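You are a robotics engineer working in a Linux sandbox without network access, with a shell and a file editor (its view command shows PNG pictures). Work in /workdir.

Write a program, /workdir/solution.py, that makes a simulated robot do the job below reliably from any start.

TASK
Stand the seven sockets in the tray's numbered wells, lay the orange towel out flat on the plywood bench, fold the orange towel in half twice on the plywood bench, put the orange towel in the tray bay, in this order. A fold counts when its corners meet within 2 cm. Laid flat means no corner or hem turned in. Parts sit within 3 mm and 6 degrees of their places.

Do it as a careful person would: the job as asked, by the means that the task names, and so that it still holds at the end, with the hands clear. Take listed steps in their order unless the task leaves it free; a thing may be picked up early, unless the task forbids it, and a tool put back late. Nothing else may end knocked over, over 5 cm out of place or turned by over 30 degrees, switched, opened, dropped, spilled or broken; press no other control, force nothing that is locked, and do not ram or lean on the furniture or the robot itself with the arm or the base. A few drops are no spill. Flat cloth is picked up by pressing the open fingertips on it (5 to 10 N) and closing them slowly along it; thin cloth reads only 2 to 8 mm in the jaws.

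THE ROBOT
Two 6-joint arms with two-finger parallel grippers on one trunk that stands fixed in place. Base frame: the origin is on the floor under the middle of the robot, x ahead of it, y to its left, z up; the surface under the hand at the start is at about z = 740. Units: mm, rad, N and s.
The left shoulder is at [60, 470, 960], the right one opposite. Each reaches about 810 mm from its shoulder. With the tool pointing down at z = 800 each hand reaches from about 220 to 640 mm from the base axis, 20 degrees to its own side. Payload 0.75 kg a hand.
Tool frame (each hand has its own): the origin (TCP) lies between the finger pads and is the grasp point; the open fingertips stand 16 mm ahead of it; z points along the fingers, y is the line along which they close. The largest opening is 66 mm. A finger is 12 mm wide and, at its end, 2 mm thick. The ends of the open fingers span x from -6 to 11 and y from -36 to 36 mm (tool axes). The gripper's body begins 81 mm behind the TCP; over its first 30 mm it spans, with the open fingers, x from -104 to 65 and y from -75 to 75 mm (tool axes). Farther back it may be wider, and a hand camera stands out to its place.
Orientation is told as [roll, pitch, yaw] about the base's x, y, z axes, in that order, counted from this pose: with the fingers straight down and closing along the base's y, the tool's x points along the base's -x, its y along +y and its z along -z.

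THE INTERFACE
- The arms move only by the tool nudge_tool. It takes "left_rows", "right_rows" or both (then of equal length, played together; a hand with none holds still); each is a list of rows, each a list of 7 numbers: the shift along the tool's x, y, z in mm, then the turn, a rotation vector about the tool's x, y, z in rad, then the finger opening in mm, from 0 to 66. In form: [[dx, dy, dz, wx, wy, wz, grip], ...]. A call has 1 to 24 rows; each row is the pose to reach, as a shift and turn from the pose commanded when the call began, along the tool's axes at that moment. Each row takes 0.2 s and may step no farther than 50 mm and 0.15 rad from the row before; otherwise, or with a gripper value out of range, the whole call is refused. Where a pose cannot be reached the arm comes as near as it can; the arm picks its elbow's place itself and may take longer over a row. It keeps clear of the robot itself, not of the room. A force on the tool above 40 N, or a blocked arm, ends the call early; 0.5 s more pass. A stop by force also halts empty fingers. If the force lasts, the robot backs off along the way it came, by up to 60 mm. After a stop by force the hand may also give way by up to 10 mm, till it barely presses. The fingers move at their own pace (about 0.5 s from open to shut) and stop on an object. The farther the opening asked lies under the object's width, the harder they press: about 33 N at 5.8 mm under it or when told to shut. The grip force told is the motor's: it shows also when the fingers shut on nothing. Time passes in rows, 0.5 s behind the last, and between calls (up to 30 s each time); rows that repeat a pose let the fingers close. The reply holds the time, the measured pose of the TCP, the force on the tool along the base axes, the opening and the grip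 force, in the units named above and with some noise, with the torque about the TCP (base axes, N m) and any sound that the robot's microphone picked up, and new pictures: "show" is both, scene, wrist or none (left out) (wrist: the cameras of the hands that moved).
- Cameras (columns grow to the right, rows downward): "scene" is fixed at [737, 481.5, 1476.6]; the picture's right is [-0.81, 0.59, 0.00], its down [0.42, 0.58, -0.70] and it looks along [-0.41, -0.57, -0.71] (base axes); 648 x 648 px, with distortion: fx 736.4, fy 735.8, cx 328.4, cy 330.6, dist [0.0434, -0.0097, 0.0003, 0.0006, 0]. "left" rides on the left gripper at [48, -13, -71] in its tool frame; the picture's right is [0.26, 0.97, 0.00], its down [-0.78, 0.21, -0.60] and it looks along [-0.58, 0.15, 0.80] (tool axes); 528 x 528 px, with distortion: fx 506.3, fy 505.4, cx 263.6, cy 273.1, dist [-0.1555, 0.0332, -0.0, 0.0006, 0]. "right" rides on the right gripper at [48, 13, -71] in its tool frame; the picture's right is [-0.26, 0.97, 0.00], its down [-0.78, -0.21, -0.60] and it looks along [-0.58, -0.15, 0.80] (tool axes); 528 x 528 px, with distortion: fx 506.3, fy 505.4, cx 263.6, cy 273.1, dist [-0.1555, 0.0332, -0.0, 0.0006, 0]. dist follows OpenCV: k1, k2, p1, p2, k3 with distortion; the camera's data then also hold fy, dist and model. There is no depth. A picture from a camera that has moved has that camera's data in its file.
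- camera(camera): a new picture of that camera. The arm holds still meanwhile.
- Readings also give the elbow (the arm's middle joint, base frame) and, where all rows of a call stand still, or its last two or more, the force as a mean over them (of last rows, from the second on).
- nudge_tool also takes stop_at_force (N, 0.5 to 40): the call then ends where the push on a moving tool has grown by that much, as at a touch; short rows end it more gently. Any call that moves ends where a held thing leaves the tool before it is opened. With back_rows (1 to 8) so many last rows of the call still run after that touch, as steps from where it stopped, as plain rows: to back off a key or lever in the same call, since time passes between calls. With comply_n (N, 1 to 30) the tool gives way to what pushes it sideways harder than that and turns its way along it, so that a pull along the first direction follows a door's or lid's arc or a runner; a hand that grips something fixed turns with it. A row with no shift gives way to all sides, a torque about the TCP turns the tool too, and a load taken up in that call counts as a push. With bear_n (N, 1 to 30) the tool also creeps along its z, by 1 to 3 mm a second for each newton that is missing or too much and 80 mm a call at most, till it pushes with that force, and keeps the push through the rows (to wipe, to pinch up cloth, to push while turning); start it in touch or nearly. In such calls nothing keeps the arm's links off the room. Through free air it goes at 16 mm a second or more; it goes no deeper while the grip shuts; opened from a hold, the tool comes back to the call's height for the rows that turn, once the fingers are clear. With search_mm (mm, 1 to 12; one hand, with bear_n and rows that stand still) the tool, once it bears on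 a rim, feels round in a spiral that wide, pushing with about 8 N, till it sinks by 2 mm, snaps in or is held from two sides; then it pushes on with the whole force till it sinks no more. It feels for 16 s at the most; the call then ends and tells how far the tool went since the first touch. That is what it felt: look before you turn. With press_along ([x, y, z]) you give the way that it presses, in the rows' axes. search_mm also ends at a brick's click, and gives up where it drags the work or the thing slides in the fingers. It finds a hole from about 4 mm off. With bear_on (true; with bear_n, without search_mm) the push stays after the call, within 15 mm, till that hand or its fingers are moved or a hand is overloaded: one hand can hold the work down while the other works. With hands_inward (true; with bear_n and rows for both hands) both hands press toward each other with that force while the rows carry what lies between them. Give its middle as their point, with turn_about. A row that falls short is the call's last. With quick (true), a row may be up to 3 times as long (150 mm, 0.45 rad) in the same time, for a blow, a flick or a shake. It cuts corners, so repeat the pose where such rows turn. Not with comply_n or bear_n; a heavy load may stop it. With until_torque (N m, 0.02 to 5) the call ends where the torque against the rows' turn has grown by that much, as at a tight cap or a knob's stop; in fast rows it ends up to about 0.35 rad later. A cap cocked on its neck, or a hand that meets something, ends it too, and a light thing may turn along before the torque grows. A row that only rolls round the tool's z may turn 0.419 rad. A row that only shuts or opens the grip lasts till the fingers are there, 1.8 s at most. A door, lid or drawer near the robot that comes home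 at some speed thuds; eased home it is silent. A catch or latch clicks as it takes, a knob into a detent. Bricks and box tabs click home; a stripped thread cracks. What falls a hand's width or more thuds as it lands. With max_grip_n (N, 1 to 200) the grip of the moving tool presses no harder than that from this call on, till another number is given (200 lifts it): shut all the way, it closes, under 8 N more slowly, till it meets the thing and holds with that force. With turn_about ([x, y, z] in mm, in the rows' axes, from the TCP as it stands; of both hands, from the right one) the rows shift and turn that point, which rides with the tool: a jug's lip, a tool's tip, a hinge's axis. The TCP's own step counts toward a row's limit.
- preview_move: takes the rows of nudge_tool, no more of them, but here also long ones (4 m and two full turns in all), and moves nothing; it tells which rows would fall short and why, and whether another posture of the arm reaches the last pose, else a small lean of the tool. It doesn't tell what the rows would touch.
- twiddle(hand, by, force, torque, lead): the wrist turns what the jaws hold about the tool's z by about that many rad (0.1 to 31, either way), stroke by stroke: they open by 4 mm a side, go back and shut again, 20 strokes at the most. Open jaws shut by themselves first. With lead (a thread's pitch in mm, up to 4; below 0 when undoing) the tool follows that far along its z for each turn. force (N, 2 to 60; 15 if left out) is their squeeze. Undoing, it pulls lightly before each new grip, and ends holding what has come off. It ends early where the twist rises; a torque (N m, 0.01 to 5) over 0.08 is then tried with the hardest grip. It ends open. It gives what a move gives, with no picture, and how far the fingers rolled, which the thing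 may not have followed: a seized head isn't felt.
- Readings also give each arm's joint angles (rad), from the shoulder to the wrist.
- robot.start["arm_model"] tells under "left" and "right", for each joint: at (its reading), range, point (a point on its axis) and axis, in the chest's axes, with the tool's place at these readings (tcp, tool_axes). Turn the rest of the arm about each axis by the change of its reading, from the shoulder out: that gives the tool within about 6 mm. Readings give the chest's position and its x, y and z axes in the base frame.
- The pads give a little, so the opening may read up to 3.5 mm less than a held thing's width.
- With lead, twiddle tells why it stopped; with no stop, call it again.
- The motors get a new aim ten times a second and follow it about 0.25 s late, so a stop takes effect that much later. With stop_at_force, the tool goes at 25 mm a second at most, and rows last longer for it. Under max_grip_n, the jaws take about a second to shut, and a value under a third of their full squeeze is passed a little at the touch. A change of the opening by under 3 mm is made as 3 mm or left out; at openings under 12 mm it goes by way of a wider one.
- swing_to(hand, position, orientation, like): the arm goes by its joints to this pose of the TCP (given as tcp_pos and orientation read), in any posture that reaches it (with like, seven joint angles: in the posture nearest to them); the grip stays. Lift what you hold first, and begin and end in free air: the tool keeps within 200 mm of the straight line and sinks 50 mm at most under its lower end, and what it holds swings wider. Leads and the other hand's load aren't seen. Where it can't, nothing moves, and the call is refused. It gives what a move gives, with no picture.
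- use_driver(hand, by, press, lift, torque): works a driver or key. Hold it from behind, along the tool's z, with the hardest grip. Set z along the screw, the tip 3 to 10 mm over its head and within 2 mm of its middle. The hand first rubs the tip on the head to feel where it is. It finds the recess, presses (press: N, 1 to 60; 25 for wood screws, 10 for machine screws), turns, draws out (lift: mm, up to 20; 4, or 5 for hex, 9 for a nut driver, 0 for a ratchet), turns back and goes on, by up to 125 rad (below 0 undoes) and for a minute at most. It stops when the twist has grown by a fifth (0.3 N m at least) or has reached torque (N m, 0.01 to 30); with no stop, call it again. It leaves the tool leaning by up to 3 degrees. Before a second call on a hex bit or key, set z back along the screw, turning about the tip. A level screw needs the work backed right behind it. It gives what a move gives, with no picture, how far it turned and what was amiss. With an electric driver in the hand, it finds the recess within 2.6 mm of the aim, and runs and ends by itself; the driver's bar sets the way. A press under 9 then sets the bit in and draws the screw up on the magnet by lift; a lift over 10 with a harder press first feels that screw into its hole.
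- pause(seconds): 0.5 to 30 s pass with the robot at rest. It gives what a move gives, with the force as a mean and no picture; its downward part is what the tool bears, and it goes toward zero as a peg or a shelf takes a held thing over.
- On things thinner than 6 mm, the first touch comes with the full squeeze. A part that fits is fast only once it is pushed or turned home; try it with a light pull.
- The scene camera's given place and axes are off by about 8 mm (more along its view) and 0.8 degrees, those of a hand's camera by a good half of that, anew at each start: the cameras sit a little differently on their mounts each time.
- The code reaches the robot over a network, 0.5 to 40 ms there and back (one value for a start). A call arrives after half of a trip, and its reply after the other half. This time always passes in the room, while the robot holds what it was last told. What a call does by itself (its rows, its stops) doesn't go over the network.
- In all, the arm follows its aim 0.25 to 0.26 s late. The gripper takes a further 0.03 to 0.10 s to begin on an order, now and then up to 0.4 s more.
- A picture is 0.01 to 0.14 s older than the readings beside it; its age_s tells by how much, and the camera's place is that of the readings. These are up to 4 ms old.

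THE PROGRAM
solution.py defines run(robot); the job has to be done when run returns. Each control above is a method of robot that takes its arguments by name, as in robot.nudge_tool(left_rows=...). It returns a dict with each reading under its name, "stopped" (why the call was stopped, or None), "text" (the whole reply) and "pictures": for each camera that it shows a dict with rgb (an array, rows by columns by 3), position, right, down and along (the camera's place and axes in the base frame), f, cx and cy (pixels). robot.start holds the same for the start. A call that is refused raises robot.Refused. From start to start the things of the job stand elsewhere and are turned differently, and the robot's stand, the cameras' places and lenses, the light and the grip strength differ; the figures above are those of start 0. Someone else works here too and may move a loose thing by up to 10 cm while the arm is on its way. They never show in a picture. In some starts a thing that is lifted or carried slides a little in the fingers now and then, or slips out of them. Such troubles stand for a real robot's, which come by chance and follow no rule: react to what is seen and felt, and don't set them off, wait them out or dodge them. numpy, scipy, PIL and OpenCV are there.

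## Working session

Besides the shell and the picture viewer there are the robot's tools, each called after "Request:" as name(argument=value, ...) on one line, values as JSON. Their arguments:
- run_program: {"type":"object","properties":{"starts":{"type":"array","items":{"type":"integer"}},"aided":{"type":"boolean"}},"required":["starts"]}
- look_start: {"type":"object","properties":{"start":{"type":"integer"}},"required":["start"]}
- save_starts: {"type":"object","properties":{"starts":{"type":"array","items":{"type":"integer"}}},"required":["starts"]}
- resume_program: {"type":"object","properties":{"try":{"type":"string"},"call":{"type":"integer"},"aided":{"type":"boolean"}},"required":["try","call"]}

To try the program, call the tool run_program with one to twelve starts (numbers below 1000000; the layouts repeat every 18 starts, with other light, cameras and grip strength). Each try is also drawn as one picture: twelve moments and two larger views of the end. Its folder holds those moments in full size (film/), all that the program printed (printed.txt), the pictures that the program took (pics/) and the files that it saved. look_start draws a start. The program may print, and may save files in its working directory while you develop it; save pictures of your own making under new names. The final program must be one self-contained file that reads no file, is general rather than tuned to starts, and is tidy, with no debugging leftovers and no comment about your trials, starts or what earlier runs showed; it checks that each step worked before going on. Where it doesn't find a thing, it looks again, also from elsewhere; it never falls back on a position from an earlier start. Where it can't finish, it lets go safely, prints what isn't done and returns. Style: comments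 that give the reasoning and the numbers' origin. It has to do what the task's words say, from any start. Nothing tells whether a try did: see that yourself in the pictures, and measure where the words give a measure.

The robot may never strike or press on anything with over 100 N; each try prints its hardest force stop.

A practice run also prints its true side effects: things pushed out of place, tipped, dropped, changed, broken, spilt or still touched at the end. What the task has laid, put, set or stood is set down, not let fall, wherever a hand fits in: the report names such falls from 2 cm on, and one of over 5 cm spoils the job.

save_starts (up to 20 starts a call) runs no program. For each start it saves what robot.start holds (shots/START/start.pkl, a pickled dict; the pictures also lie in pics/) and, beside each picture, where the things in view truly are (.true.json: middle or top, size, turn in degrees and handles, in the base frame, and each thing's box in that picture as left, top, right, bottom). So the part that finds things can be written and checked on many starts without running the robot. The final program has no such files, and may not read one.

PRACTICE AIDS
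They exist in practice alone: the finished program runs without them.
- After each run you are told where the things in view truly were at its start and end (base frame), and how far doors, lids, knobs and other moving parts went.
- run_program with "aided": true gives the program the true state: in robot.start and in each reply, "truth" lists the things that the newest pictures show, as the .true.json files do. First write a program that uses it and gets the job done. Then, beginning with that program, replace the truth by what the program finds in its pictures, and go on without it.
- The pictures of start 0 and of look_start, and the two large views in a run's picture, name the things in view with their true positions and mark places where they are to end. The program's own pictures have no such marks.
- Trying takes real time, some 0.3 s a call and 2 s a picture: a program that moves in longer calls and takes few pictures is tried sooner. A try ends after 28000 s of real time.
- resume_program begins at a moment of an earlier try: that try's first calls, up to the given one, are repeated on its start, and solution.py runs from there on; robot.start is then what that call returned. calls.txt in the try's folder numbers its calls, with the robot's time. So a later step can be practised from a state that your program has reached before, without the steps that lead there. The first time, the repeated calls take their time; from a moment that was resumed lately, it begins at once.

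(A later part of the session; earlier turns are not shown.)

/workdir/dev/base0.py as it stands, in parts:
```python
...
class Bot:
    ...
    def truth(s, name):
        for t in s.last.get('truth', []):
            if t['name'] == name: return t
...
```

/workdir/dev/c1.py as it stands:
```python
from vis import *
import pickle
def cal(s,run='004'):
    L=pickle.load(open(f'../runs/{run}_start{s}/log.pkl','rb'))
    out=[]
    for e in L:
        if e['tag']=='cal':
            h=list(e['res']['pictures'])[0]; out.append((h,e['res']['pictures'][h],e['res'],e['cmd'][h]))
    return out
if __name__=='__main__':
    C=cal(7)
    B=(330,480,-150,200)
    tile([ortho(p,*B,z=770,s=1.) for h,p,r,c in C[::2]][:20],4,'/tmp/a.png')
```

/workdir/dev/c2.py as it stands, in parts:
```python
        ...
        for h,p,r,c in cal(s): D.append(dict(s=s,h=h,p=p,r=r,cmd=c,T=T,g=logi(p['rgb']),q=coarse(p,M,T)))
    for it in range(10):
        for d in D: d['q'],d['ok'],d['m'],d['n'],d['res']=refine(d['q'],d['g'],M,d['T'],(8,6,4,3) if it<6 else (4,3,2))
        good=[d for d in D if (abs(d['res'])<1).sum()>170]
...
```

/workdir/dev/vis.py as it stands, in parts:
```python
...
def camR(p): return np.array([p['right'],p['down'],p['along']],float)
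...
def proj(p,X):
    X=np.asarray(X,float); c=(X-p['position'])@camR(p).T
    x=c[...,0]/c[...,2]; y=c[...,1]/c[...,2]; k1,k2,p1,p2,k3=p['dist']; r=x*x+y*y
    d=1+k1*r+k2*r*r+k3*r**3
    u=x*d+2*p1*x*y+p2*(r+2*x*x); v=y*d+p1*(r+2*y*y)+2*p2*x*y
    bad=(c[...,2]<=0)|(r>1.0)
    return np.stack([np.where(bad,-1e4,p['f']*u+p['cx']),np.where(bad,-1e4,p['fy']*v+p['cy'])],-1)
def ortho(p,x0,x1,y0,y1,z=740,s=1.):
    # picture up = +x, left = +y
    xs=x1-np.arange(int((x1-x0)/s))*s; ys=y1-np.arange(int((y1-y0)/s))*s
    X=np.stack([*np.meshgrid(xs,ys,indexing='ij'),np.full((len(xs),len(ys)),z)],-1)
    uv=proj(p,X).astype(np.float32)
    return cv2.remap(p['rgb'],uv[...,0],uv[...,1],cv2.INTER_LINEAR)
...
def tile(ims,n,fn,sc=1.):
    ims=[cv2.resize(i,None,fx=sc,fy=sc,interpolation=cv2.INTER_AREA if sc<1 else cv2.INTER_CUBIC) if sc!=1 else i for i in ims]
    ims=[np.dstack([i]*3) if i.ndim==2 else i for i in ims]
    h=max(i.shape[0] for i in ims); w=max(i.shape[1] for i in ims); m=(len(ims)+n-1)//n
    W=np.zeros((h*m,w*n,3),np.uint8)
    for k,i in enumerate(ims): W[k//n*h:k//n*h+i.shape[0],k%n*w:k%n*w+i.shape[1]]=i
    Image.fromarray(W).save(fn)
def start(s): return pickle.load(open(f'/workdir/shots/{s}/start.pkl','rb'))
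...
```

View /tmp/a.png

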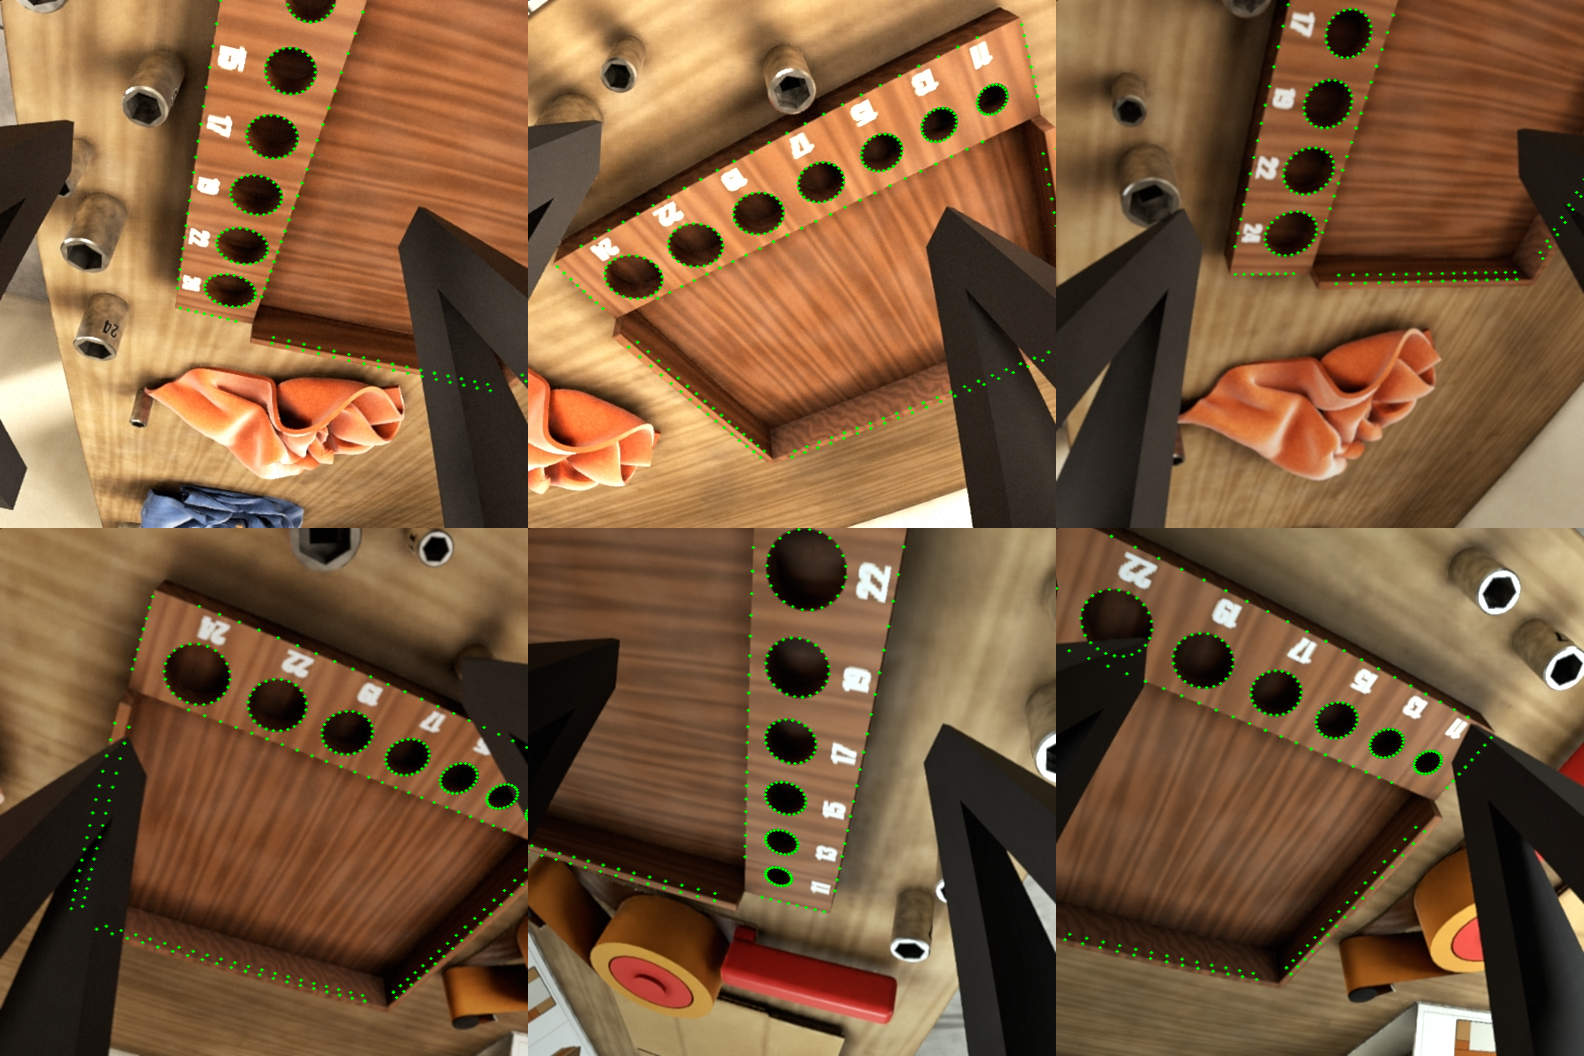

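```bash
cd /workdir/dev; sed -i 's/^M=dict.*/M=dict(xw=-99.,zs=21.,xs=-77.,y=np.array([120.59,89.53,55.53,18.52,-21.52,-64.69,-111.28]),r=np.array([8.46,9.78,11.3,12.82,14.34,16.06,17.75])+.2)/; s/for it in range(10)/for it in range(7)/; s/it<9/it<6/; s/(8,6,4,3) if it<6/(8,6,4,3) if it<3/' c2.py
sed -i 's/^def logi.*/def logi(rgb): g=gaussian_filter(rgb.astype(np.float32)@np.array([.5,.35,.15],np.float32),0.7); return g\/np.median(g)/' c2.py; time python3 c2.py
cat > c3.py <<'EOF'
from c2 import *
M,D=pickle.load(open('/tmp/c2.pkl','rb'))
R0=np.diag([-1.,1,-1])
for s in (7,13,0):
  for h in ('left','right'):
    E=[]
    for d in D:
        if d['s']!=s or d['h']!=h or (abs(d['res'])<1).sum()<170: continue
        Rr=camR(d['p']).T;Rt=camR(d['q']).T;Dm=Rt@Rr.T; tcp=np.array(d['r'][h+'_tcp_pos'])
        tt=d['q']['position']+Dm@(tcp-d['p']['position'])
        E.append(np.r_[np.degrees(Rot.from_matrix(Dm).as_rotvec()),tt-tcp,d['r'][h+'_joint angles'],np.median(abs(d['res']))])
    E=np.array(E); print(s,h,len(E),E.mean(0)[[0,1,2,3,4,5,-1]],E.std(0)[:6])
    if s==7 and h=='right': print(E)
EOF
python3 c3.py
```

```text
113 [ -98.88   22.18  -76.87  120.67   89.51   55.48   18.52  -21.48  -64.62 -111.2     8.83   10.14   11.63   13.12   14.61   16.33   18.01]
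113 [ -98.93   22.33  -76.94  120.69   89.55   55.51   18.53  -21.49  -64.65 -111.25    8.79   10.1    11.59   13.09   14.59   16.3    17.99]
113 [ -98.92   22.39  -76.92  120.71   89.55   55.51   18.54  -21.48  -64.64 -111.24    8.8    10.11   11.6    13.1    14.6    16.31   18.  ]
112 [ -98.91   22.39  -76.92  120.71   89.55   55.51   18.53  -21.49  -64.66 -111.26    8.8    10.11   11.6    13.1    14.59   16.31   18.  ]
112 [ -98.91   22.39  -76.92  120.71   89.55   55.51   18.53  -21.49  -64.66 -111.26    8.8    10.11   11.6    13.1    14.6    16.31   18.  ]
112 [ -98.91   22.39  -76.92  120.71   89.55   55.51   18.53  -21.49  -64.66 -111.26    8.8    10.11   11.6    13.1    14.59   16.31   18.  ]
112 [ -98.91   22.39  -76.92  120.71   89.55   55.51   18.53  -21.49  -64.66 -111.26    8.8    10.11   11.6    13.1    14.6    16.31   18.  ]
real	0m45.015s
user	0m44.763s
sys	0m0.500s
Traceback (most recent call last):
  File "/workdir/dev/c3.py", line 9, in <module>
    Rr=camR(d['p']).T;Rt=camR(d['q']).T;Dm=Rt@Rr.T; tcp=np.array(d['r'][h+'_tcp_pos'])
                                                                 ~~~~~~^^^^^^^^^^^^^^
KeyError: 'left_tcp_pos'
```

```bash
cd /workdir/dev; cat > c3.py <<'EOF'
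from c2 import *
M,D=pickle.load(open('/tmp/c2.pkl','rb'))
print(D[0]['r'].keys(), D[0]['r']['text'])
R0=np.diag([-1.,1,-1])
k=0
for s in (7,13,0):
    L=pickle.load(open(f'../runs/004_start{s}/log.pkl','rb'))
    for i,e in enumerate(L):
        if e['tag']=='cal': D[k]['r']=L[i-1]['res']; k+=1
pickle.dump((M,D),open('/tmp/c3.pkl','wb'))
for s in (7,13,0):
  for h in ('left','right'):
    E=[]
    for d in D:
        if d['s']!=s or d['h']!=h or (abs(d['res'])<1).sum()<170: continue
        Rr=camR(d['p']).T;Rt=camR(d['q']).T;Dm=Rt@Rr.T; tcp=np.array(d['r'][h+'_tcp_pos'])
        tt=d['q']['position']+Dm@(tcp-d['p']['position'])
        Rtool=Rot.from_euler('xyz',d['r'][h+'_orientation']).as_matrix()@R0
        E.append(np.r_[np.degrees(Rot.from_matrix(Dm).as_rotvec()),tt-tcp,d['r'][h+'_joint angles'],Rtool.T@(d['p']['position']-tcp),np.median(abs(d['res']))])
    E=np.array(E); print(s,h,len(E),E.mean(0)[[0,1,2,3,4,5,-1]],E.std(0)[:6])
    if s==7 and h=='right': print(E)
EOF
python3 c3.py
```

```text
dict_keys(['stopped', 'text', 'taken', 'truth', 'pictures']) taken
7 left 20 [-0.01 -1.02  0.14  3.11 -0.31 -1.93  0.12] [0.2  0.43 0.16 2.62 2.66 1.95]
7 right 18 [-1.65 -2.8   4.49  2.77 -3.54  0.    0.24] [0.36 0.5  0.57 3.1  2.11 2.98]
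[[ -1.04  -2.45   3.74   2.92  -5.64  -6.3    0.57   0.52   0.     1.08   0.43   1.78  -0.04  47.22  12.36 -71.83   0.28]
 [ -1.93  -3.64   5.15  -0.71  -5.19  -1.44   1.1    0.29   0.     1.62  -0.08   0.98   1.25  46.96  12.45 -70.72   0.22]
 [ -2.21  -3.37   4.01  -3.69  -3.05   0.07   1.2    0.78   0.     0.76  -0.17   1.48   1.79  47.36  14.38 -71.92   0.2 ]
 [ -1.92  -3.41   5.34  -0.83  -5.09  -0.38   1.09   0.39   0.     1.55  -0.11   1.     1.24  48.06  11.91 -70.27   0.24]
 [ -1.6   -2.65   4.32   3.34  -3.78   1.95   1.13   0.56   0.     1.06  -0.1    1.61   0.7   46.96  12.09 -71.32   0.24]
 [ -1.54  -2.76   4.54   5.02  -3.72   0.69   1.03   0.52   0.     1.18  -0.01   1.43   0.3   47.82  11.92 -71.07   0.24]
 [ -1.88  -2.94   5.1    2.97  -3.41   1.91   1.13   0.47   0.     1.42  -0.17   1.18   0.77  46.95  11.87 -70.72   0.22]
 [ -1.38  -2.72   4.2    1.62  -5.36   1.72   1.11   0.73   0.     0.8   -0.07   1.69   0.95  47.21  13.15 -71.3    0.21]
 [ -1.65  -3.23   4.34   1.43  -4.66  -0.74   1.09   0.52   0.     1.11   0.01   1.45   0.94  47.7   12.01 -70.51   0.24]
 [ -1.65  -3.28   4.59   4.52  -3.63   0.96   1.15   0.24   0.     1.49  -0.07   1.28   0.56  47.37  12.02 -70.94   0.26]
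 [ -1.58  -2.69   4.75   4.11  -4.64   0.59   1.     0.48   0.     1.28  -0.01   1.39   0.44  46.97  12.22 -70.67   0.22]
 [ -2.2   -1.88   5.25   6.46   2.43   6.74   1.14   0.51   0.     1.47  -0.43   1.22   0.03  48.43  12.11 -69.56   0.24]
 [ -1.64  -2.6    4.83   4.24  -4.3    1.3    1.02   0.52   0.     1.28  -0.05   1.4    0.53  47.43  12.85 -72.18   0.21]
 [ -1.59  -2.59   4.61   5.72  -3.27   2.12   1.09   0.45   0.     1.27  -0.09   1.44   0.36  47.81  11.86 -70.91   0.28]
 [ -2.    -1.87   4.95   7.3    1.69  -0.17   0.74   0.38   0.     1.43   0.09   1.24  -1.17  48.74  12.25 -70.89   0.22]
 [ -1.18  -2.51   3.88   5.22  -3.68  -1.33   0.93   0.74   0.     0.76   0.13   1.73   0.15  47.5   12.29 -71.14   0.24]
 [ -0.82  -2.35   3.19   3.76  -3.99  -7.21   0.56   0.64   0.     0.81   0.47   1.94  -0.12  47.57  12.28 -71.41   0.28]
 [ -1.87  -3.49   4.    -3.59  -4.39  -0.48   1.18   0.53   0.     0.96  -0.08   1.51   1.77  46.64  13.44 -71.14   0.24]]
13 left 22 [ 0.79 -0.85 -2.52  1.12  4.36  3.65  0.12] [0.31 0.42 0.23 2.62 1.85 1.4 ]
13 right 19 [ 1.17 -0.95  2.35 -2.76  1.97  4.55  0.14] [0.59 0.83 0.35 1.97 1.68 0.85]
0 left 15 [-1.34  0.93  5.74  1.86  3.68 -1.3   0.17] [0.68 1.01 0.31 4.07 2.86 1.04]
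0 right 18 [ 0.41  0.47 -1.52 -3.21  0.77  4.52  0.13] [0.2  0.62 0.13 2.45 1.45 1.54]
```

```bash
cd /workdir/dev; cat > c4.py <<'EOF'
from c2 import *
M,D=pickle.load(open('/tmp/c3.pkl','rb'))
J=[0,1,3,4,5,6]
def chain(am,q):
    R=np.eye(3);t=np.zeros(3);ax=[];pt=[]
    for j in J:
        a=np.array(am['axis'][j]);a=a/np.linalg.norm(a);p=np.array(am['point'][j])+[0,0,960]
        ax.append(R@a);pt.append(R@p+t)
        Rj=Rot.from_rotvec(a*(q[j]-am['at'][j])).as_matrix()
        t=t+R@(p-Rj@p);R=R@Rj
    return np.array(ax),np.array(pt),R@(np.array(am['tcp'])+[0,0,960])+t
def torques(ax,pt,tcp):
    ms=[(1,(pt[1]+pt[2])/2,.8),(2,(pt[2]+pt[4])/2,.9),(5,(pt[4]+tcp)/2,.9)]
    return np.array([sum(np.cross((c-pt[j])/1000,[0,0,-9.81*m])@ax[j] for k,c,m in ms if k>=j) for j in range(6)])
if __name__=='__main__':
 for s in (7,13,0):
  for h in ('left','right'):
    am=start(s)['arm_model'][h];A=[];y=[];fk=[]
    for d in D:
        if d['s']!=s or d['h']!=h or (abs(d['res'])<1).sum()<190: continue
        ax,pt,tcp=chain(am,d['r'][h+'_joint angles']);fk.append(tcp-d['r'][h+'_tcp_pos'])
        Rr=camR(d['p']).T;Rt=camR(d['q']).T;Dm=Rt@Rr.T
        c=np.array([d['T'][0]-90,d['T'][1],762.]); cr=d['p']['position']+Dm.T@(c-d['q']['position'])
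        y.append(np.r_[Rot.from_matrix(Dm).as_rotvec()*300,c-cr])
        Jq=np.r_[ax.T*300,np.cross(ax,cr-pt).T]; tau=torques(ax,pt,tcp)
        Jr=np.r_[Rr*300,np.cross(Rr.T,cr-d['p']['position']).T]; Jt=np.r_[np.zeros((3,3)),Rr]
        Jb=np.r_[np.zeros((3,3)),np.eye(3)]
        A.append(np.c_[Jq*.03,Jr*.008,Jt*3,Jb*3,Jq*tau*.005,Jq*np.tanh(tau/.03)*.005])
    A=np.array(A);y=np.array(y)
    print(s,h,len(y),'fk',np.abs(fk).max(0))
    for n in (12,15,21,27):
        a=A[:,:,:n].reshape(-1,n);x=np.linalg.solve(a.T@a+np.eye(n)*.25,a.T@y.ravel());r=y-(a@x).reshape(-1,6)
        print('  ',n,r.std(0),np.degrees(x[:6]*.03),np.degrees(x[6:9]*.008),x[9:15]*3,np.degrees(x[15:]*.005))
EOF
python3 c4.py
```

```text
7 left 18 fk [0.45 0.58 0.83]
   12 [0.47 2.3  0.38 0.22 0.24 0.31] [ 0.26 -0.34  0.26 -0.52 -0.61  0.32] [-0.13  0.37  0.19] [3.04 0.18 4.21] []
   15 [0.47 2.05 0.3  0.39 0.18 0.29] [-0.41 -0.36 -0.08 -0.52 -0.23 -0.34] [-0.1   0.39  0.15] [ 4.24  1.94  1.9  -5.22 -4.3  -4.73] []
   21 [0.51 1.84 0.3  0.39 0.28 0.37] [-0.3  -1.56  0.77 -0.49 -0.27 -0.23] [-0.09  0.4   0.15] [ 4.09  0.81  2.94 -2.68 -5.83 -4.99] [ 0.    0.08 -0.06  0.63  0.36 -0.  ]
   27 [0.53 1.69 0.31 0.48 0.26 0.34] [-0.38 -1.45  0.66 -0.52 -0.22 -0.29] [-0.08  0.38  0.16] [ 4.13  1.11  2.41 -3.34 -6.03 -5.63] [ 0.    0.07 -0.06  1.09  0.43 -0.    0.   -0.04  0.02 -0.14 -0.01 -0.04]
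7 right 17 fk [0.45 0.77 0.74]
   12 [0.52 0.39 0.4  0.3  0.38 0.4 ] [ 1.06  0.51 -0.42 -3.02  0.14 -3.06] [-0.41  0.18  0.02] [-5.75  1.61 -1.54] []
   15 [0.48 0.3  0.38 0.28 0.18 0.25] [ 0.87  0.19  0.02 -3.05  0.06 -3.23] [-0.41  0.22  0.02] [-6.73  1.41 -1.71 -0.68  3.18 -0.42] []
   21 [0.45 0.32 0.39 0.26 0.16 0.22] [ 0.89  0.68 -0.23 -3.04  0.03 -3.2 ] [-0.4   0.21  0.02] [-6.63  1.49 -1.61 -1.08  2.22  0.47] [ 0.   -0.03  0.01 -0.13 -0.06 -0.  ]
   27 [0.45 0.31 0.38 0.27 0.16 0.22] [ 0.88  0.67 -0.25 -3.04  0.03 -3.2 ] [-0.4   0.21  0.01] [-6.64  1.51 -1.64 -1.13  2.22  0.44] [ 0.   -0.03  0.02 -0.09 -0.05 -0.    0.    0.02 -0.01 -0.01  0.   -0.02]
13 left 22 fk [0.69 0.52 0.73]
   12 [0.35 0.29 0.23 0.13 0.23 0.24] [ 0.33  0.05 -0.04 -1.21  0.38 -1.92] [ 0.19 -0.3  -0.08] [ 3.33  5.04 -2.39] []
   15 [0.35 0.29 0.23 0.15 0.19 0.15] [ 0.36 -0.06  0.09 -1.2   0.38 -1.9 ] [ 0.18 -0.31 -0.09] [ 3.43  5.07 -2.52  0.61 -0.42 -0.38] []
   21 [0.35 0.26 0.23 0.13 0.19 0.15] [ 0.35  0.17 -0.2  -1.2   0.38 -1.92] [ 0.17 -0.29 -0.09] [ 3.34  5.22 -2.82  0.29 -0.   -0.4 ] [ 0.   -0.02  0.05 -0.11 -0.08 -0.  ]
   27 [0.35 0.25 0.23 0.13 0.19 0.15] [ 0.34  0.17 -0.22 -1.2   0.38 -1.93] [ 0.17 -0.3  -0.09] [ 3.34  5.26 -2.89  0.22 -0.03 -0.47] [ 0.   -0.02  0.05 -0.04 -0.05 -0.    0.    0.   -0.01 -0.02 -0.01 -0.  ]
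13 right 17 fk [0.65 0.49 0.8 ]
   12 [0.58 0.38 0.36 0.54 0.6  0.49] [-0.01 -0.37  0.2   0.58 -0.98 -2.51] [-0.28  0.17 -0.14] [-0.76 -1.35 -3.73] []
   15 [0.4  0.2  0.25 0.16 0.17 0.25] [-0.4   0.05 -0.44  0.53 -0.85 -2.79] [-0.15  0.18 -0.2 ] [-0.55  0.18 -3.93 -5.29 -0.14 -0.9 ] []
   21 [0.35 0.15 0.23 0.18 0.17 0.26] [-0.4  -0.17 -0.66  0.52 -0.84 -2.77] [-0.13  0.17 -0.21] [-0.51  0.66 -4.54 -5.08  0.24 -2.05] [ 0.    0.01  0.08 -0.1  -0.13 -0.  ]
   27 [0.35 0.14 0.22 0.18 0.16 0.26] [-0.4  -0.16 -0.68  0.52 -0.85 -2.78] [-0.13  0.17 -0.22] [-0.51  0.69 -4.57 -5.13  0.25 -2.04] [ 0.    0.01  0.09 -0.08 -0.07 -0.    0.   -0.   -0.02 -0.01 -0.02 -0.01]
0 left 15 fk [0.76 0.43 0.67]
   12 [0.45 0.68 0.65 0.33 0.96 0.63] [-0.05 -0.44  0.31  1.4  -0.72  5.03] [ 0.4   0.28 -0.51] [8.04 1.71 4.84] []
   15 [0.56 0.61 0.24 0.45 0.54 0.4 ] [-0.01 -0.24 -0.35  1.37 -0.37  5.08] [ 0.47  0.34 -0.49] [ 7.26  3.11  4.43 -1.83  2.31 -3.01] []
   21 [0.54 0.54 0.21 0.39 0.58 0.37] [ 0.04 -0.76  0.13  1.37 -0.36  5.14] [ 0.48  0.32 -0.51] [ 7.42  3.29  3.97 -0.62  1.48 -4.15] [ 0.    0.04 -0.06  0.16 -0.04  0.  ]
   27 [0.55 0.51 0.21 0.39 0.57 0.38] [ 0.05 -0.69  0.2   1.37 -0.36  5.16] [ 0.48  0.31 -0.5 ] [ 7.35  3.37  3.84 -0.59  1.56 -4.29] [ 0.    0.03 -0.08  0.15  0.19  0.    0.   -0.02  0.01 -0.   -0.05  0.01]
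0 right 18 fk [0.66 0.43 1.  ]
   12 [0.98 2.77 0.26 0.55 0.47 0.57] [-0.24 -0.35  0.49  0.61 -0.45  1.23] [-0.11 -0.1  -0.16] [ 3.3  -1.24 -4.28] []
   15 [0.83 2.73 0.36 0.27 0.26 0.56] [-0.68 -0.14 -0.05  0.6  -0.21  0.88] [ 0.04 -0.13 -0.2 ] [ 3.37  0.81 -5.2  -5.26  1.16 -2.93] []
   21 [0.75 2.54 0.41 0.34 0.35 0.58] [-0.73 -0.41 -1.55  0.54 -0.34  0.81] [ 0.12 -0.05 -0.07] [ 2.97 -0.94 -2.29 -6.03  1.26  0.77] [0.   0.02 0.4  0.61 0.6  0.  ]
   27 [0.77 2.47 0.41 0.51 0.39 0.58] [-0.75 -0.36 -1.23  0.56 -0.36  0.74] [ 0.11 -0.09 -0.05] [ 3.   -0.81 -2.41 -6.14  1.35  0.51] [ 0.    0.02  0.33  0.83  0.4   0.    0.   -0.01 -0.03 -0.07  0.07  0.03]
```

```bash
cd /workdir/dev; cat > f1.py <<'EOF'
from c1 import *
ims=[]
for s in (7,0):
    C=cal(s)
    for h in('left','right'):
        mx=np.max([p['rgb'] for hh,p,r,c in C if hh==h][:6],0)
        ims.append(mx)
out=[]
for i in ims:
    out.append(cv2.resize(np.hstack([i[90:290,0:160],i[90:290,368:528]]),None,fx=2.2,fy=2.2,interpolation=cv2.INTER_CUBIC))
tile([(255*(o/255.)**.6).astype(np.uint8) for o in out],2,'/tmp/a.png')
EOF
python3 f1.py
```

```text
(no output)
```

View /tmp/a.png

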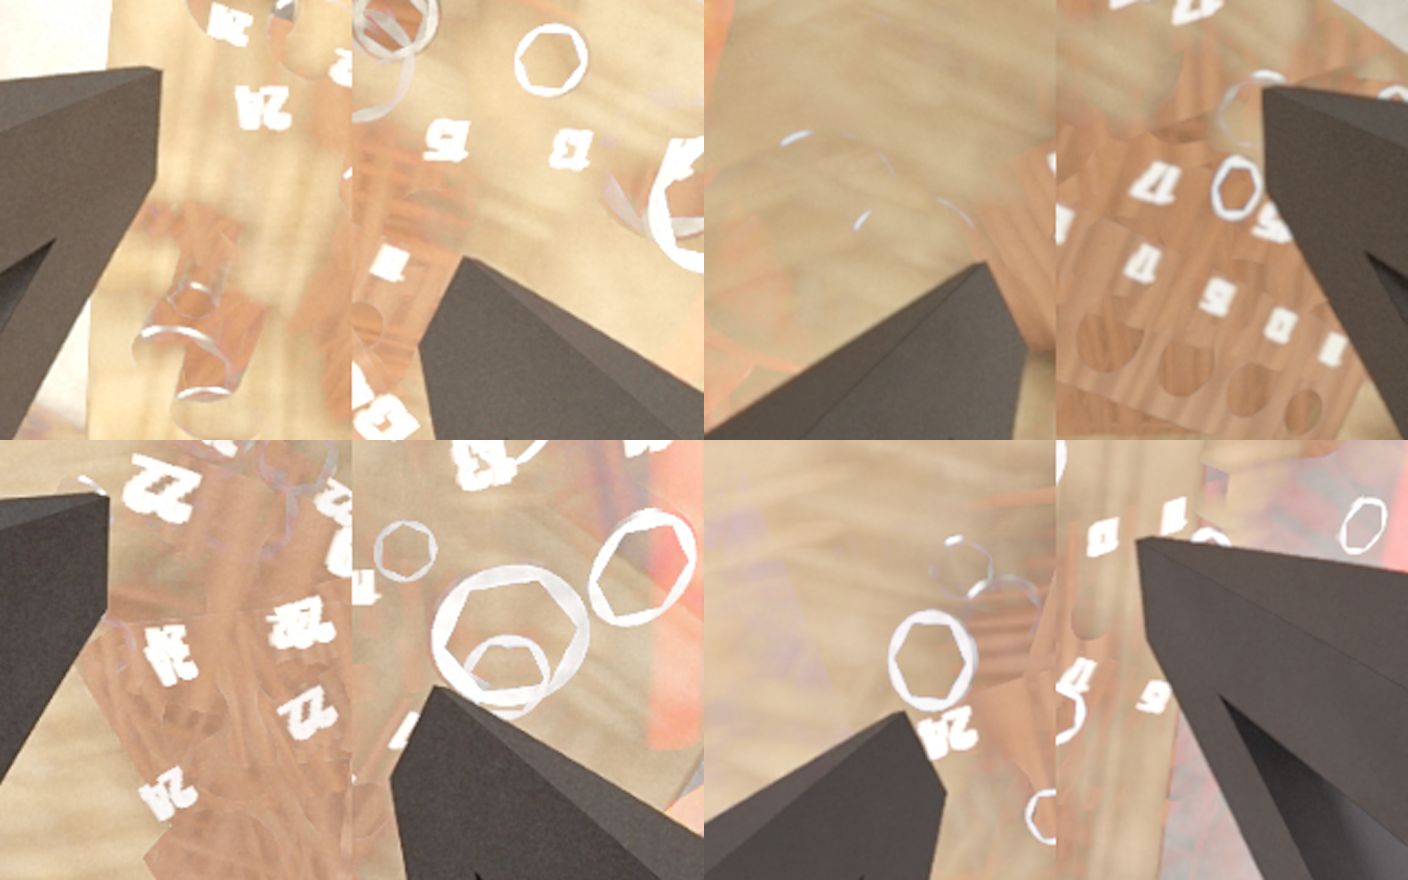

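```bash
cd /workdir/dev; cat > f2.py <<'EOF'
from c2 import *
def nominal(p,h):
    s=1 if h=='left' else -1
    q=dict(p); al=np.array([-.58,.15*s,.80]); al/=np.linalg.norm(al); r=np.array([.26*s,.97,0]); r-=al*(r@al); r/=np.linalg.norm(r)
    q.update(position=np.array([48.,-13*s,-71]),right=r,down=np.cross(al,r),along=al); return q
R0=np.diag([-1.,1,-1])
def model(v,g=33):
    w,a,t,b,c=v; P=[];N=[]
    for s in(-1,1):
        def seg(A,B,k):
            u=np.linspace(.15,.85,k)[:,None];A=np.array(A)*[1,s,1];B=np.array(B)*[1,s,1]
            P.append(A*(1-u)+B*u);N.append(np.tile((B-A)/np.linalg.norm(B-A),(k,1)))
        seg([w,g,16],[-w,g,16],10); seg([-w,g,16],[-w-a,g,-14],10); seg([w,g+t,16],[w,g+t+c,6],8)
    return np.vstack(P),np.vstack(N)
def srch(q,g,P,T,rng):
    uv=proj(q,P);t=proj(q,P+T*.3)-uv;n=np.c_[t[:,1],-t[:,0]];n/=np.linalg.norm(n,axis=1)[:,None]+1e-9
    k=np.arange(-rng-1,rng+1.01,.5); pts=uv[:,None]+k[None,:,None]*n[:,None]
    v=map_coordinates(g,[pts[...,1],pts[...,0]],order=1,cval=np.nan); d=abs(v[:,2:]-v[:,:-2]); ok=np.isfinite(d).all(1); d=np.nan_to_num(d)
    w=np.clip(d-.5*d.max(1)[:,None],0,None);off=(w*k[1:-1]).sum(1)/(w.sum(1)+1e-9)
    return ok&(d.max(1)>.1),uv+off[:,None]*n,n
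DD=[]
for s in(7,13,0):
    C=cal(s)
    for h in('left','right'):
        ps=[p for hh,p,r,c in C if hh==h][:6]; mx=np.max([p['rgb'] for p in ps],0).astype(np.float32).mean(2)
        st=start(s);Rt=Rot.from_euler('xyz',st[h+'_orientation']).as_matrix()@R0;p=st['pictures'][h]
        q=dict(ps[0]);q['position']=Rt.T@(p['position']-st[h+'_tcp_pos']);q['right'],q['down'],q['along']=camR(p)@Rt
        print(s,h,q['position'],camR(q).ravel(),q['f'],q['dist'])
        lo=np.percentile(mx,12);g=np.clip((mx-lo)/(np.median(mx)-lo)/.7,0,1)
        DD.append([q,gaussian_filter(g,1),q['position'].copy(),mx])
v=np.array([6,6,1.,0,6.])
for it,rng in enumerate((30,20,12,8,5,4,3,3)):
    P,T=model(v);ms=[srch(d[0],d[1],P,T,rng) for d in DD]
    def f(x):
        vv=v+np.r_[x[:3],0,x[3]]*(it>0);P=model(vv)[0]
        return np.concatenate([((proj(d[0],P-x[4+3*i:7+3*i])-m)*n).sum(1)[ok] for i,(d,(ok,m,n)) in enumerate(zip(DD,ms))]+[x*.05])
    r=least_squares(f,np.zeros(22),loss='soft_l1');x=r.x;v=v+np.r_[x[:3],0,x[3]]
    for i,d in enumerate(DD): d[0]['position']=d[0]['position']+x[4+3*i:7+3*i]
    print(v,np.median(abs(r.fun)),np.percentile(abs(r.fun),90))
for d in DD: print(d[0]['position']-d[2],camR(d[0])@(d[0]['position']-d[2]))
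EOF
python3 f2.py
```

```text
7 left [ 48.77 -12.71 -70.48] [ 0.26  0.97 -0.   -0.77  0.2  -0.6  -0.58  0.15  0.8 ] 506.3 [-0.16  0.03 -0.    0.    0.  ]
7 right [ 47.45  12.8  -70.76] [-0.26  0.97 -0.   -0.77 -0.21 -0.6  -0.58 -0.15  0.8 ] 506.3 [-0.16  0.03 -0.    0.    0.  ]
13 left [ 46.71 -13.   -70.67] [ 0.26  0.97  0.   -0.78  0.21 -0.6  -0.58  0.15  0.8 ] 506.3 [-0.16  0.03 -0.    0.    0.  ]
13 right [ 48.87  13.4  -71.14] [-0.25  0.97  0.   -0.78 -0.2  -0.6  -0.58 -0.15  0.8 ] 506.3 [-0.16  0.03 -0.    0.    0.  ]
0 left [ 47.08 -12.59 -70.96] [ 0.26  0.97 -0.   -0.78  0.21 -0.6  -0.58  0.15  0.8 ] 506.3 [-0.16  0.03 -0.    0.    0.  ]
0 right [ 49.01  12.74 -70.75] [-0.26  0.97  0.   -0.78 -0.2  -0.6  -0.58 -0.15  0.8 ] 506.3 [-0.16  0.03 -0.    0.    0.  ]
[6. 6. 1. 0. 6.] 1.9246140233370053 10.18717776635108
[5.06 5.88 1.6  0.   9.89] 0.5244208131196002 3.333101973302872
[ 5.1   5.83  1.17  0.   11.28] 0.5694753621657884 2.5608017996822587
[ 5.26  5.69 -0.26  0.   11.15] 0.5991949049380545 2.3306824914046693
[ 5.3   5.57 -0.5   0.   10.96] 0.49452803469784823 2.2247839037593335
[ 5.16  5.54  0.45  0.   10.67] 0.5526921585596725 2.0321360087102307
[ 5.22  5.5   0.06  0.   10.78] 0.5379091794158845 2.108779477414573
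[ 5.19  5.5   0.19  0.   10.81] 0.548361897578451 2.1015499143073546
[-6.03  4.65  0.86] [2.95 5.1  4.9 ]
[-1.75 -6.84 -1.47] [-6.16  3.65  0.88]
[-3.92  3.98 -5.2 ] [ 2.84  6.96 -1.31]
[-2.7  -0.64 -4.02] [ 0.07  4.62 -1.58]
[-5.68  8.28  3.28] [6.54 4.16 7.18]
[-2.9   3.08 -5.42] [ 3.71  4.85 -3.14]
```

```bash
cd /workdir/dev; df -h /workdir | tail -1; cat > j1.py <<'EOF'
from c4 import *
R0=np.diag([-1.,1,-1])
def fk(am,q):
    R=np.eye(3);t=np.zeros(3);ax=[];pt=[]
    for j in J:
        a=np.array(am['axis'][j]);a=a/np.linalg.norm(a);p=np.array(am['point'][j])+[0,0,960]
        ax.append(R@a);pt.append(R@p+t);Rj=Rot.from_rotvec(a*(q[j]-am['at'][j])).as_matrix();t=t+R@(p-Rj@p);R=R@Rj
    return np.array(ax),np.array(pt),R@(np.array(am['tcp'])+[0,0,960])+t
ims=[]
for s in (7,13,0):
  L=pickle.load(open(f'../runs/004_start{s}/log.pkl','rb'))
  for h in ('left','right'):
    am=start(s)['arm_model'][h];rows=[];prev=None
    for i,e in enumerate(L):
        r=e['res']
        if h+'_tcp_pos' not in r: continue
        q=np.array(r[h+'_joint angles']);ax,pt,tcp=fk(am,q);p=np.array(r[h+'_tcp_pos']);R=Rot.from_euler('xyz',r[h+'_orientation']).as_matrix()@R0
        pc,Rc=e['cmd'][h];Jq=np.r_[ax.T,np.cross(ax,p-pt).T]
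        dq=np.linalg.solve(Jq,np.r_[Rot.from_matrix(Rc@R.T).as_rotvec(),pc-p])
        if prev is not None and abs(q-prev).max()>.05: rows.append(np.r_[np.degrees(dq),np.degrees((q-prev)[J])])
        prev=q
    rows=np.array(rows);print(s,h)
    for j in range(6):
        a=rows[rows[:,6+j]>3,j];b=rows[rows[:,6+j]<-3,j]
        print('   j',j,'fwd %.2f +- %.2f  back %.2f +- %.2f'%(np.median(a),a.std(),np.median(b),b.std()))
EOF
python3 j1.py
```

```text
/dev/vda        252G  1.9G   80G   3% /
7 left
   j 0 fwd -0.03 +- 0.10  back -0.05 +- 0.20
   j 1 fwd 0.63 +- 0.23  back -0.70 +- 0.64
   j 2 fwd 0.13 +- 0.25  back -0.93 +- 0.43
   j 3 fwd -0.08 +- 0.29  back -0.19 +- 0.24
   j 4 fwd 0.42 +- 0.29  back -0.09 +- 0.23
   j 5 fwd 0.25 +- 0.14  back -0.26 +- 0.22
7 right
   j 0 fwd -0.12 +- 0.19  back -0.11 +- 0.11
   j 1 fwd 0.27 +- 0.67  back -1.20 +- 0.69
   j 2 fwd 0.59 +- 0.56  back -0.56 +- 0.64
   j 3 fwd 0.55 +- 0.28  back 0.11 +- 0.20
   j 4 fwd 0.01 +- 0.40  back -0.30 +- 0.35
   j 5 fwd 0.18 +- 0.22  back -0.37 +- 0.20
13 left
   j 0 fwd 0.05 +- 0.14  back -0.04 +- 0.44
   j 1 fwd 0.44 +- 0.36  back -0.87 +- 0.25
   j 2 fwd 0.26 +- 0.30  back -0.75 +- 0.48
   j 3 fwd 0.12 +- 0.27  back -0.14 +- 0.20
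   j 4 fwd 0.46 +- 0.40  back -0.05 +- 0.28
   j 5 fwd 0.25 +- 0.19  back -0.24 +- 0.47
13 right
   j 0 fwd -0.10 +- 0.16  back -0.05 +- 0.21
   j 1 fwd -0.04 +- 0.50  back -1.04 +- 0.48
   j 2 fwd 0.34 +- 0.44  back -0.10 +- 0.92
   j 3 fwd 0.42 +- 0.46  back 0.05 +- 0.14
   j 4 fwd -0.02 +- 0.40  back -0.44 +- 0.18
   j 5 fwd 0.07 +- 0.33  back -0.42 +- 0.21
0 left
   j 0 fwd 0.18 +- 0.13  back -0.05 +- 0.08
   j 1 fwd 0.27 +- 0.29  back -0.78 +- 0.38
   j 2 fwd 0.44 +- 0.19  back -0.18 +- 0.49
   j 3 fwd -0.14 +- 0.22  back -0.20 +- 0.14
   j 4 fwd 0.09 +- 0.36  back -0.25 +- 0.27
   j 5 fwd 0.26 +- 0.11  back -0.16 +- 0.13
0 right
   j 0 fwd -0.17 +- 0.15  back -0.02 +- 0.20
   j 1 fwd 0.34 +- 0.25  back -1.21 +- 0.77
   j 2 fwd 0.48 +- 0.61  back -0.47 +- 0.56
   j 3 fwd 0.58 +- 0.29  back 0.18 +- 0.10
   j 4 fwd 0.16 +- 0.34  back -0.55 +- 0.32
   j 5 fwd 0.15 +- 0.20  back -0.29 +- 0.17
```

```bash
cd /workdir/dev; cat > s1.py <<'EOF'
from c2 import *
M,D=pickle.load(open('/tmp/c3.pkl','rb'))
rng=np.random.default_rng(0);ims=[]
for d in D:
    if (abs(d['res'])<1).sum()<190: continue
    for n,t in truth(d['s']).items():
        if 'milli' not in n: continue
        c=np.array([*t['centre'][:2],t['foot_top_z'][1]]);u=proj(d['q'],c)
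        if not(30<u[0]<500 and 30<u[1]<500) or (u[1]>130 and abs(u[0]-264)>130): continue
        ims.append(ortho(d['q'],c[0]-30,c[0]+30,c[1]-30,c[1]+30,c[2],.5))
ims=[ims[i] for i in rng.permutation(len(ims))[:36]]
for s in range(18):
    st=start(s);k=0
    for h in('left','right'):
      p=st['pictures'][h]
      for n,t in truth(s).items():
        if 'milli' not in n or k>=3: continue
        c=np.array([*t['centre'][:2],t['foot_top_z'][1]]);u=proj(p,c)
        if not(30<u[0]<500 and 30<u[1]<130): continue
        ims.append(ortho(p,c[0]-45,c[0]+45,c[1]-45,c[1]+45,c[2],.75));k+=1
tile(ims,12,'/tmp/a.png')
EOF
python3 s1.py
```

```text
(no output)
```

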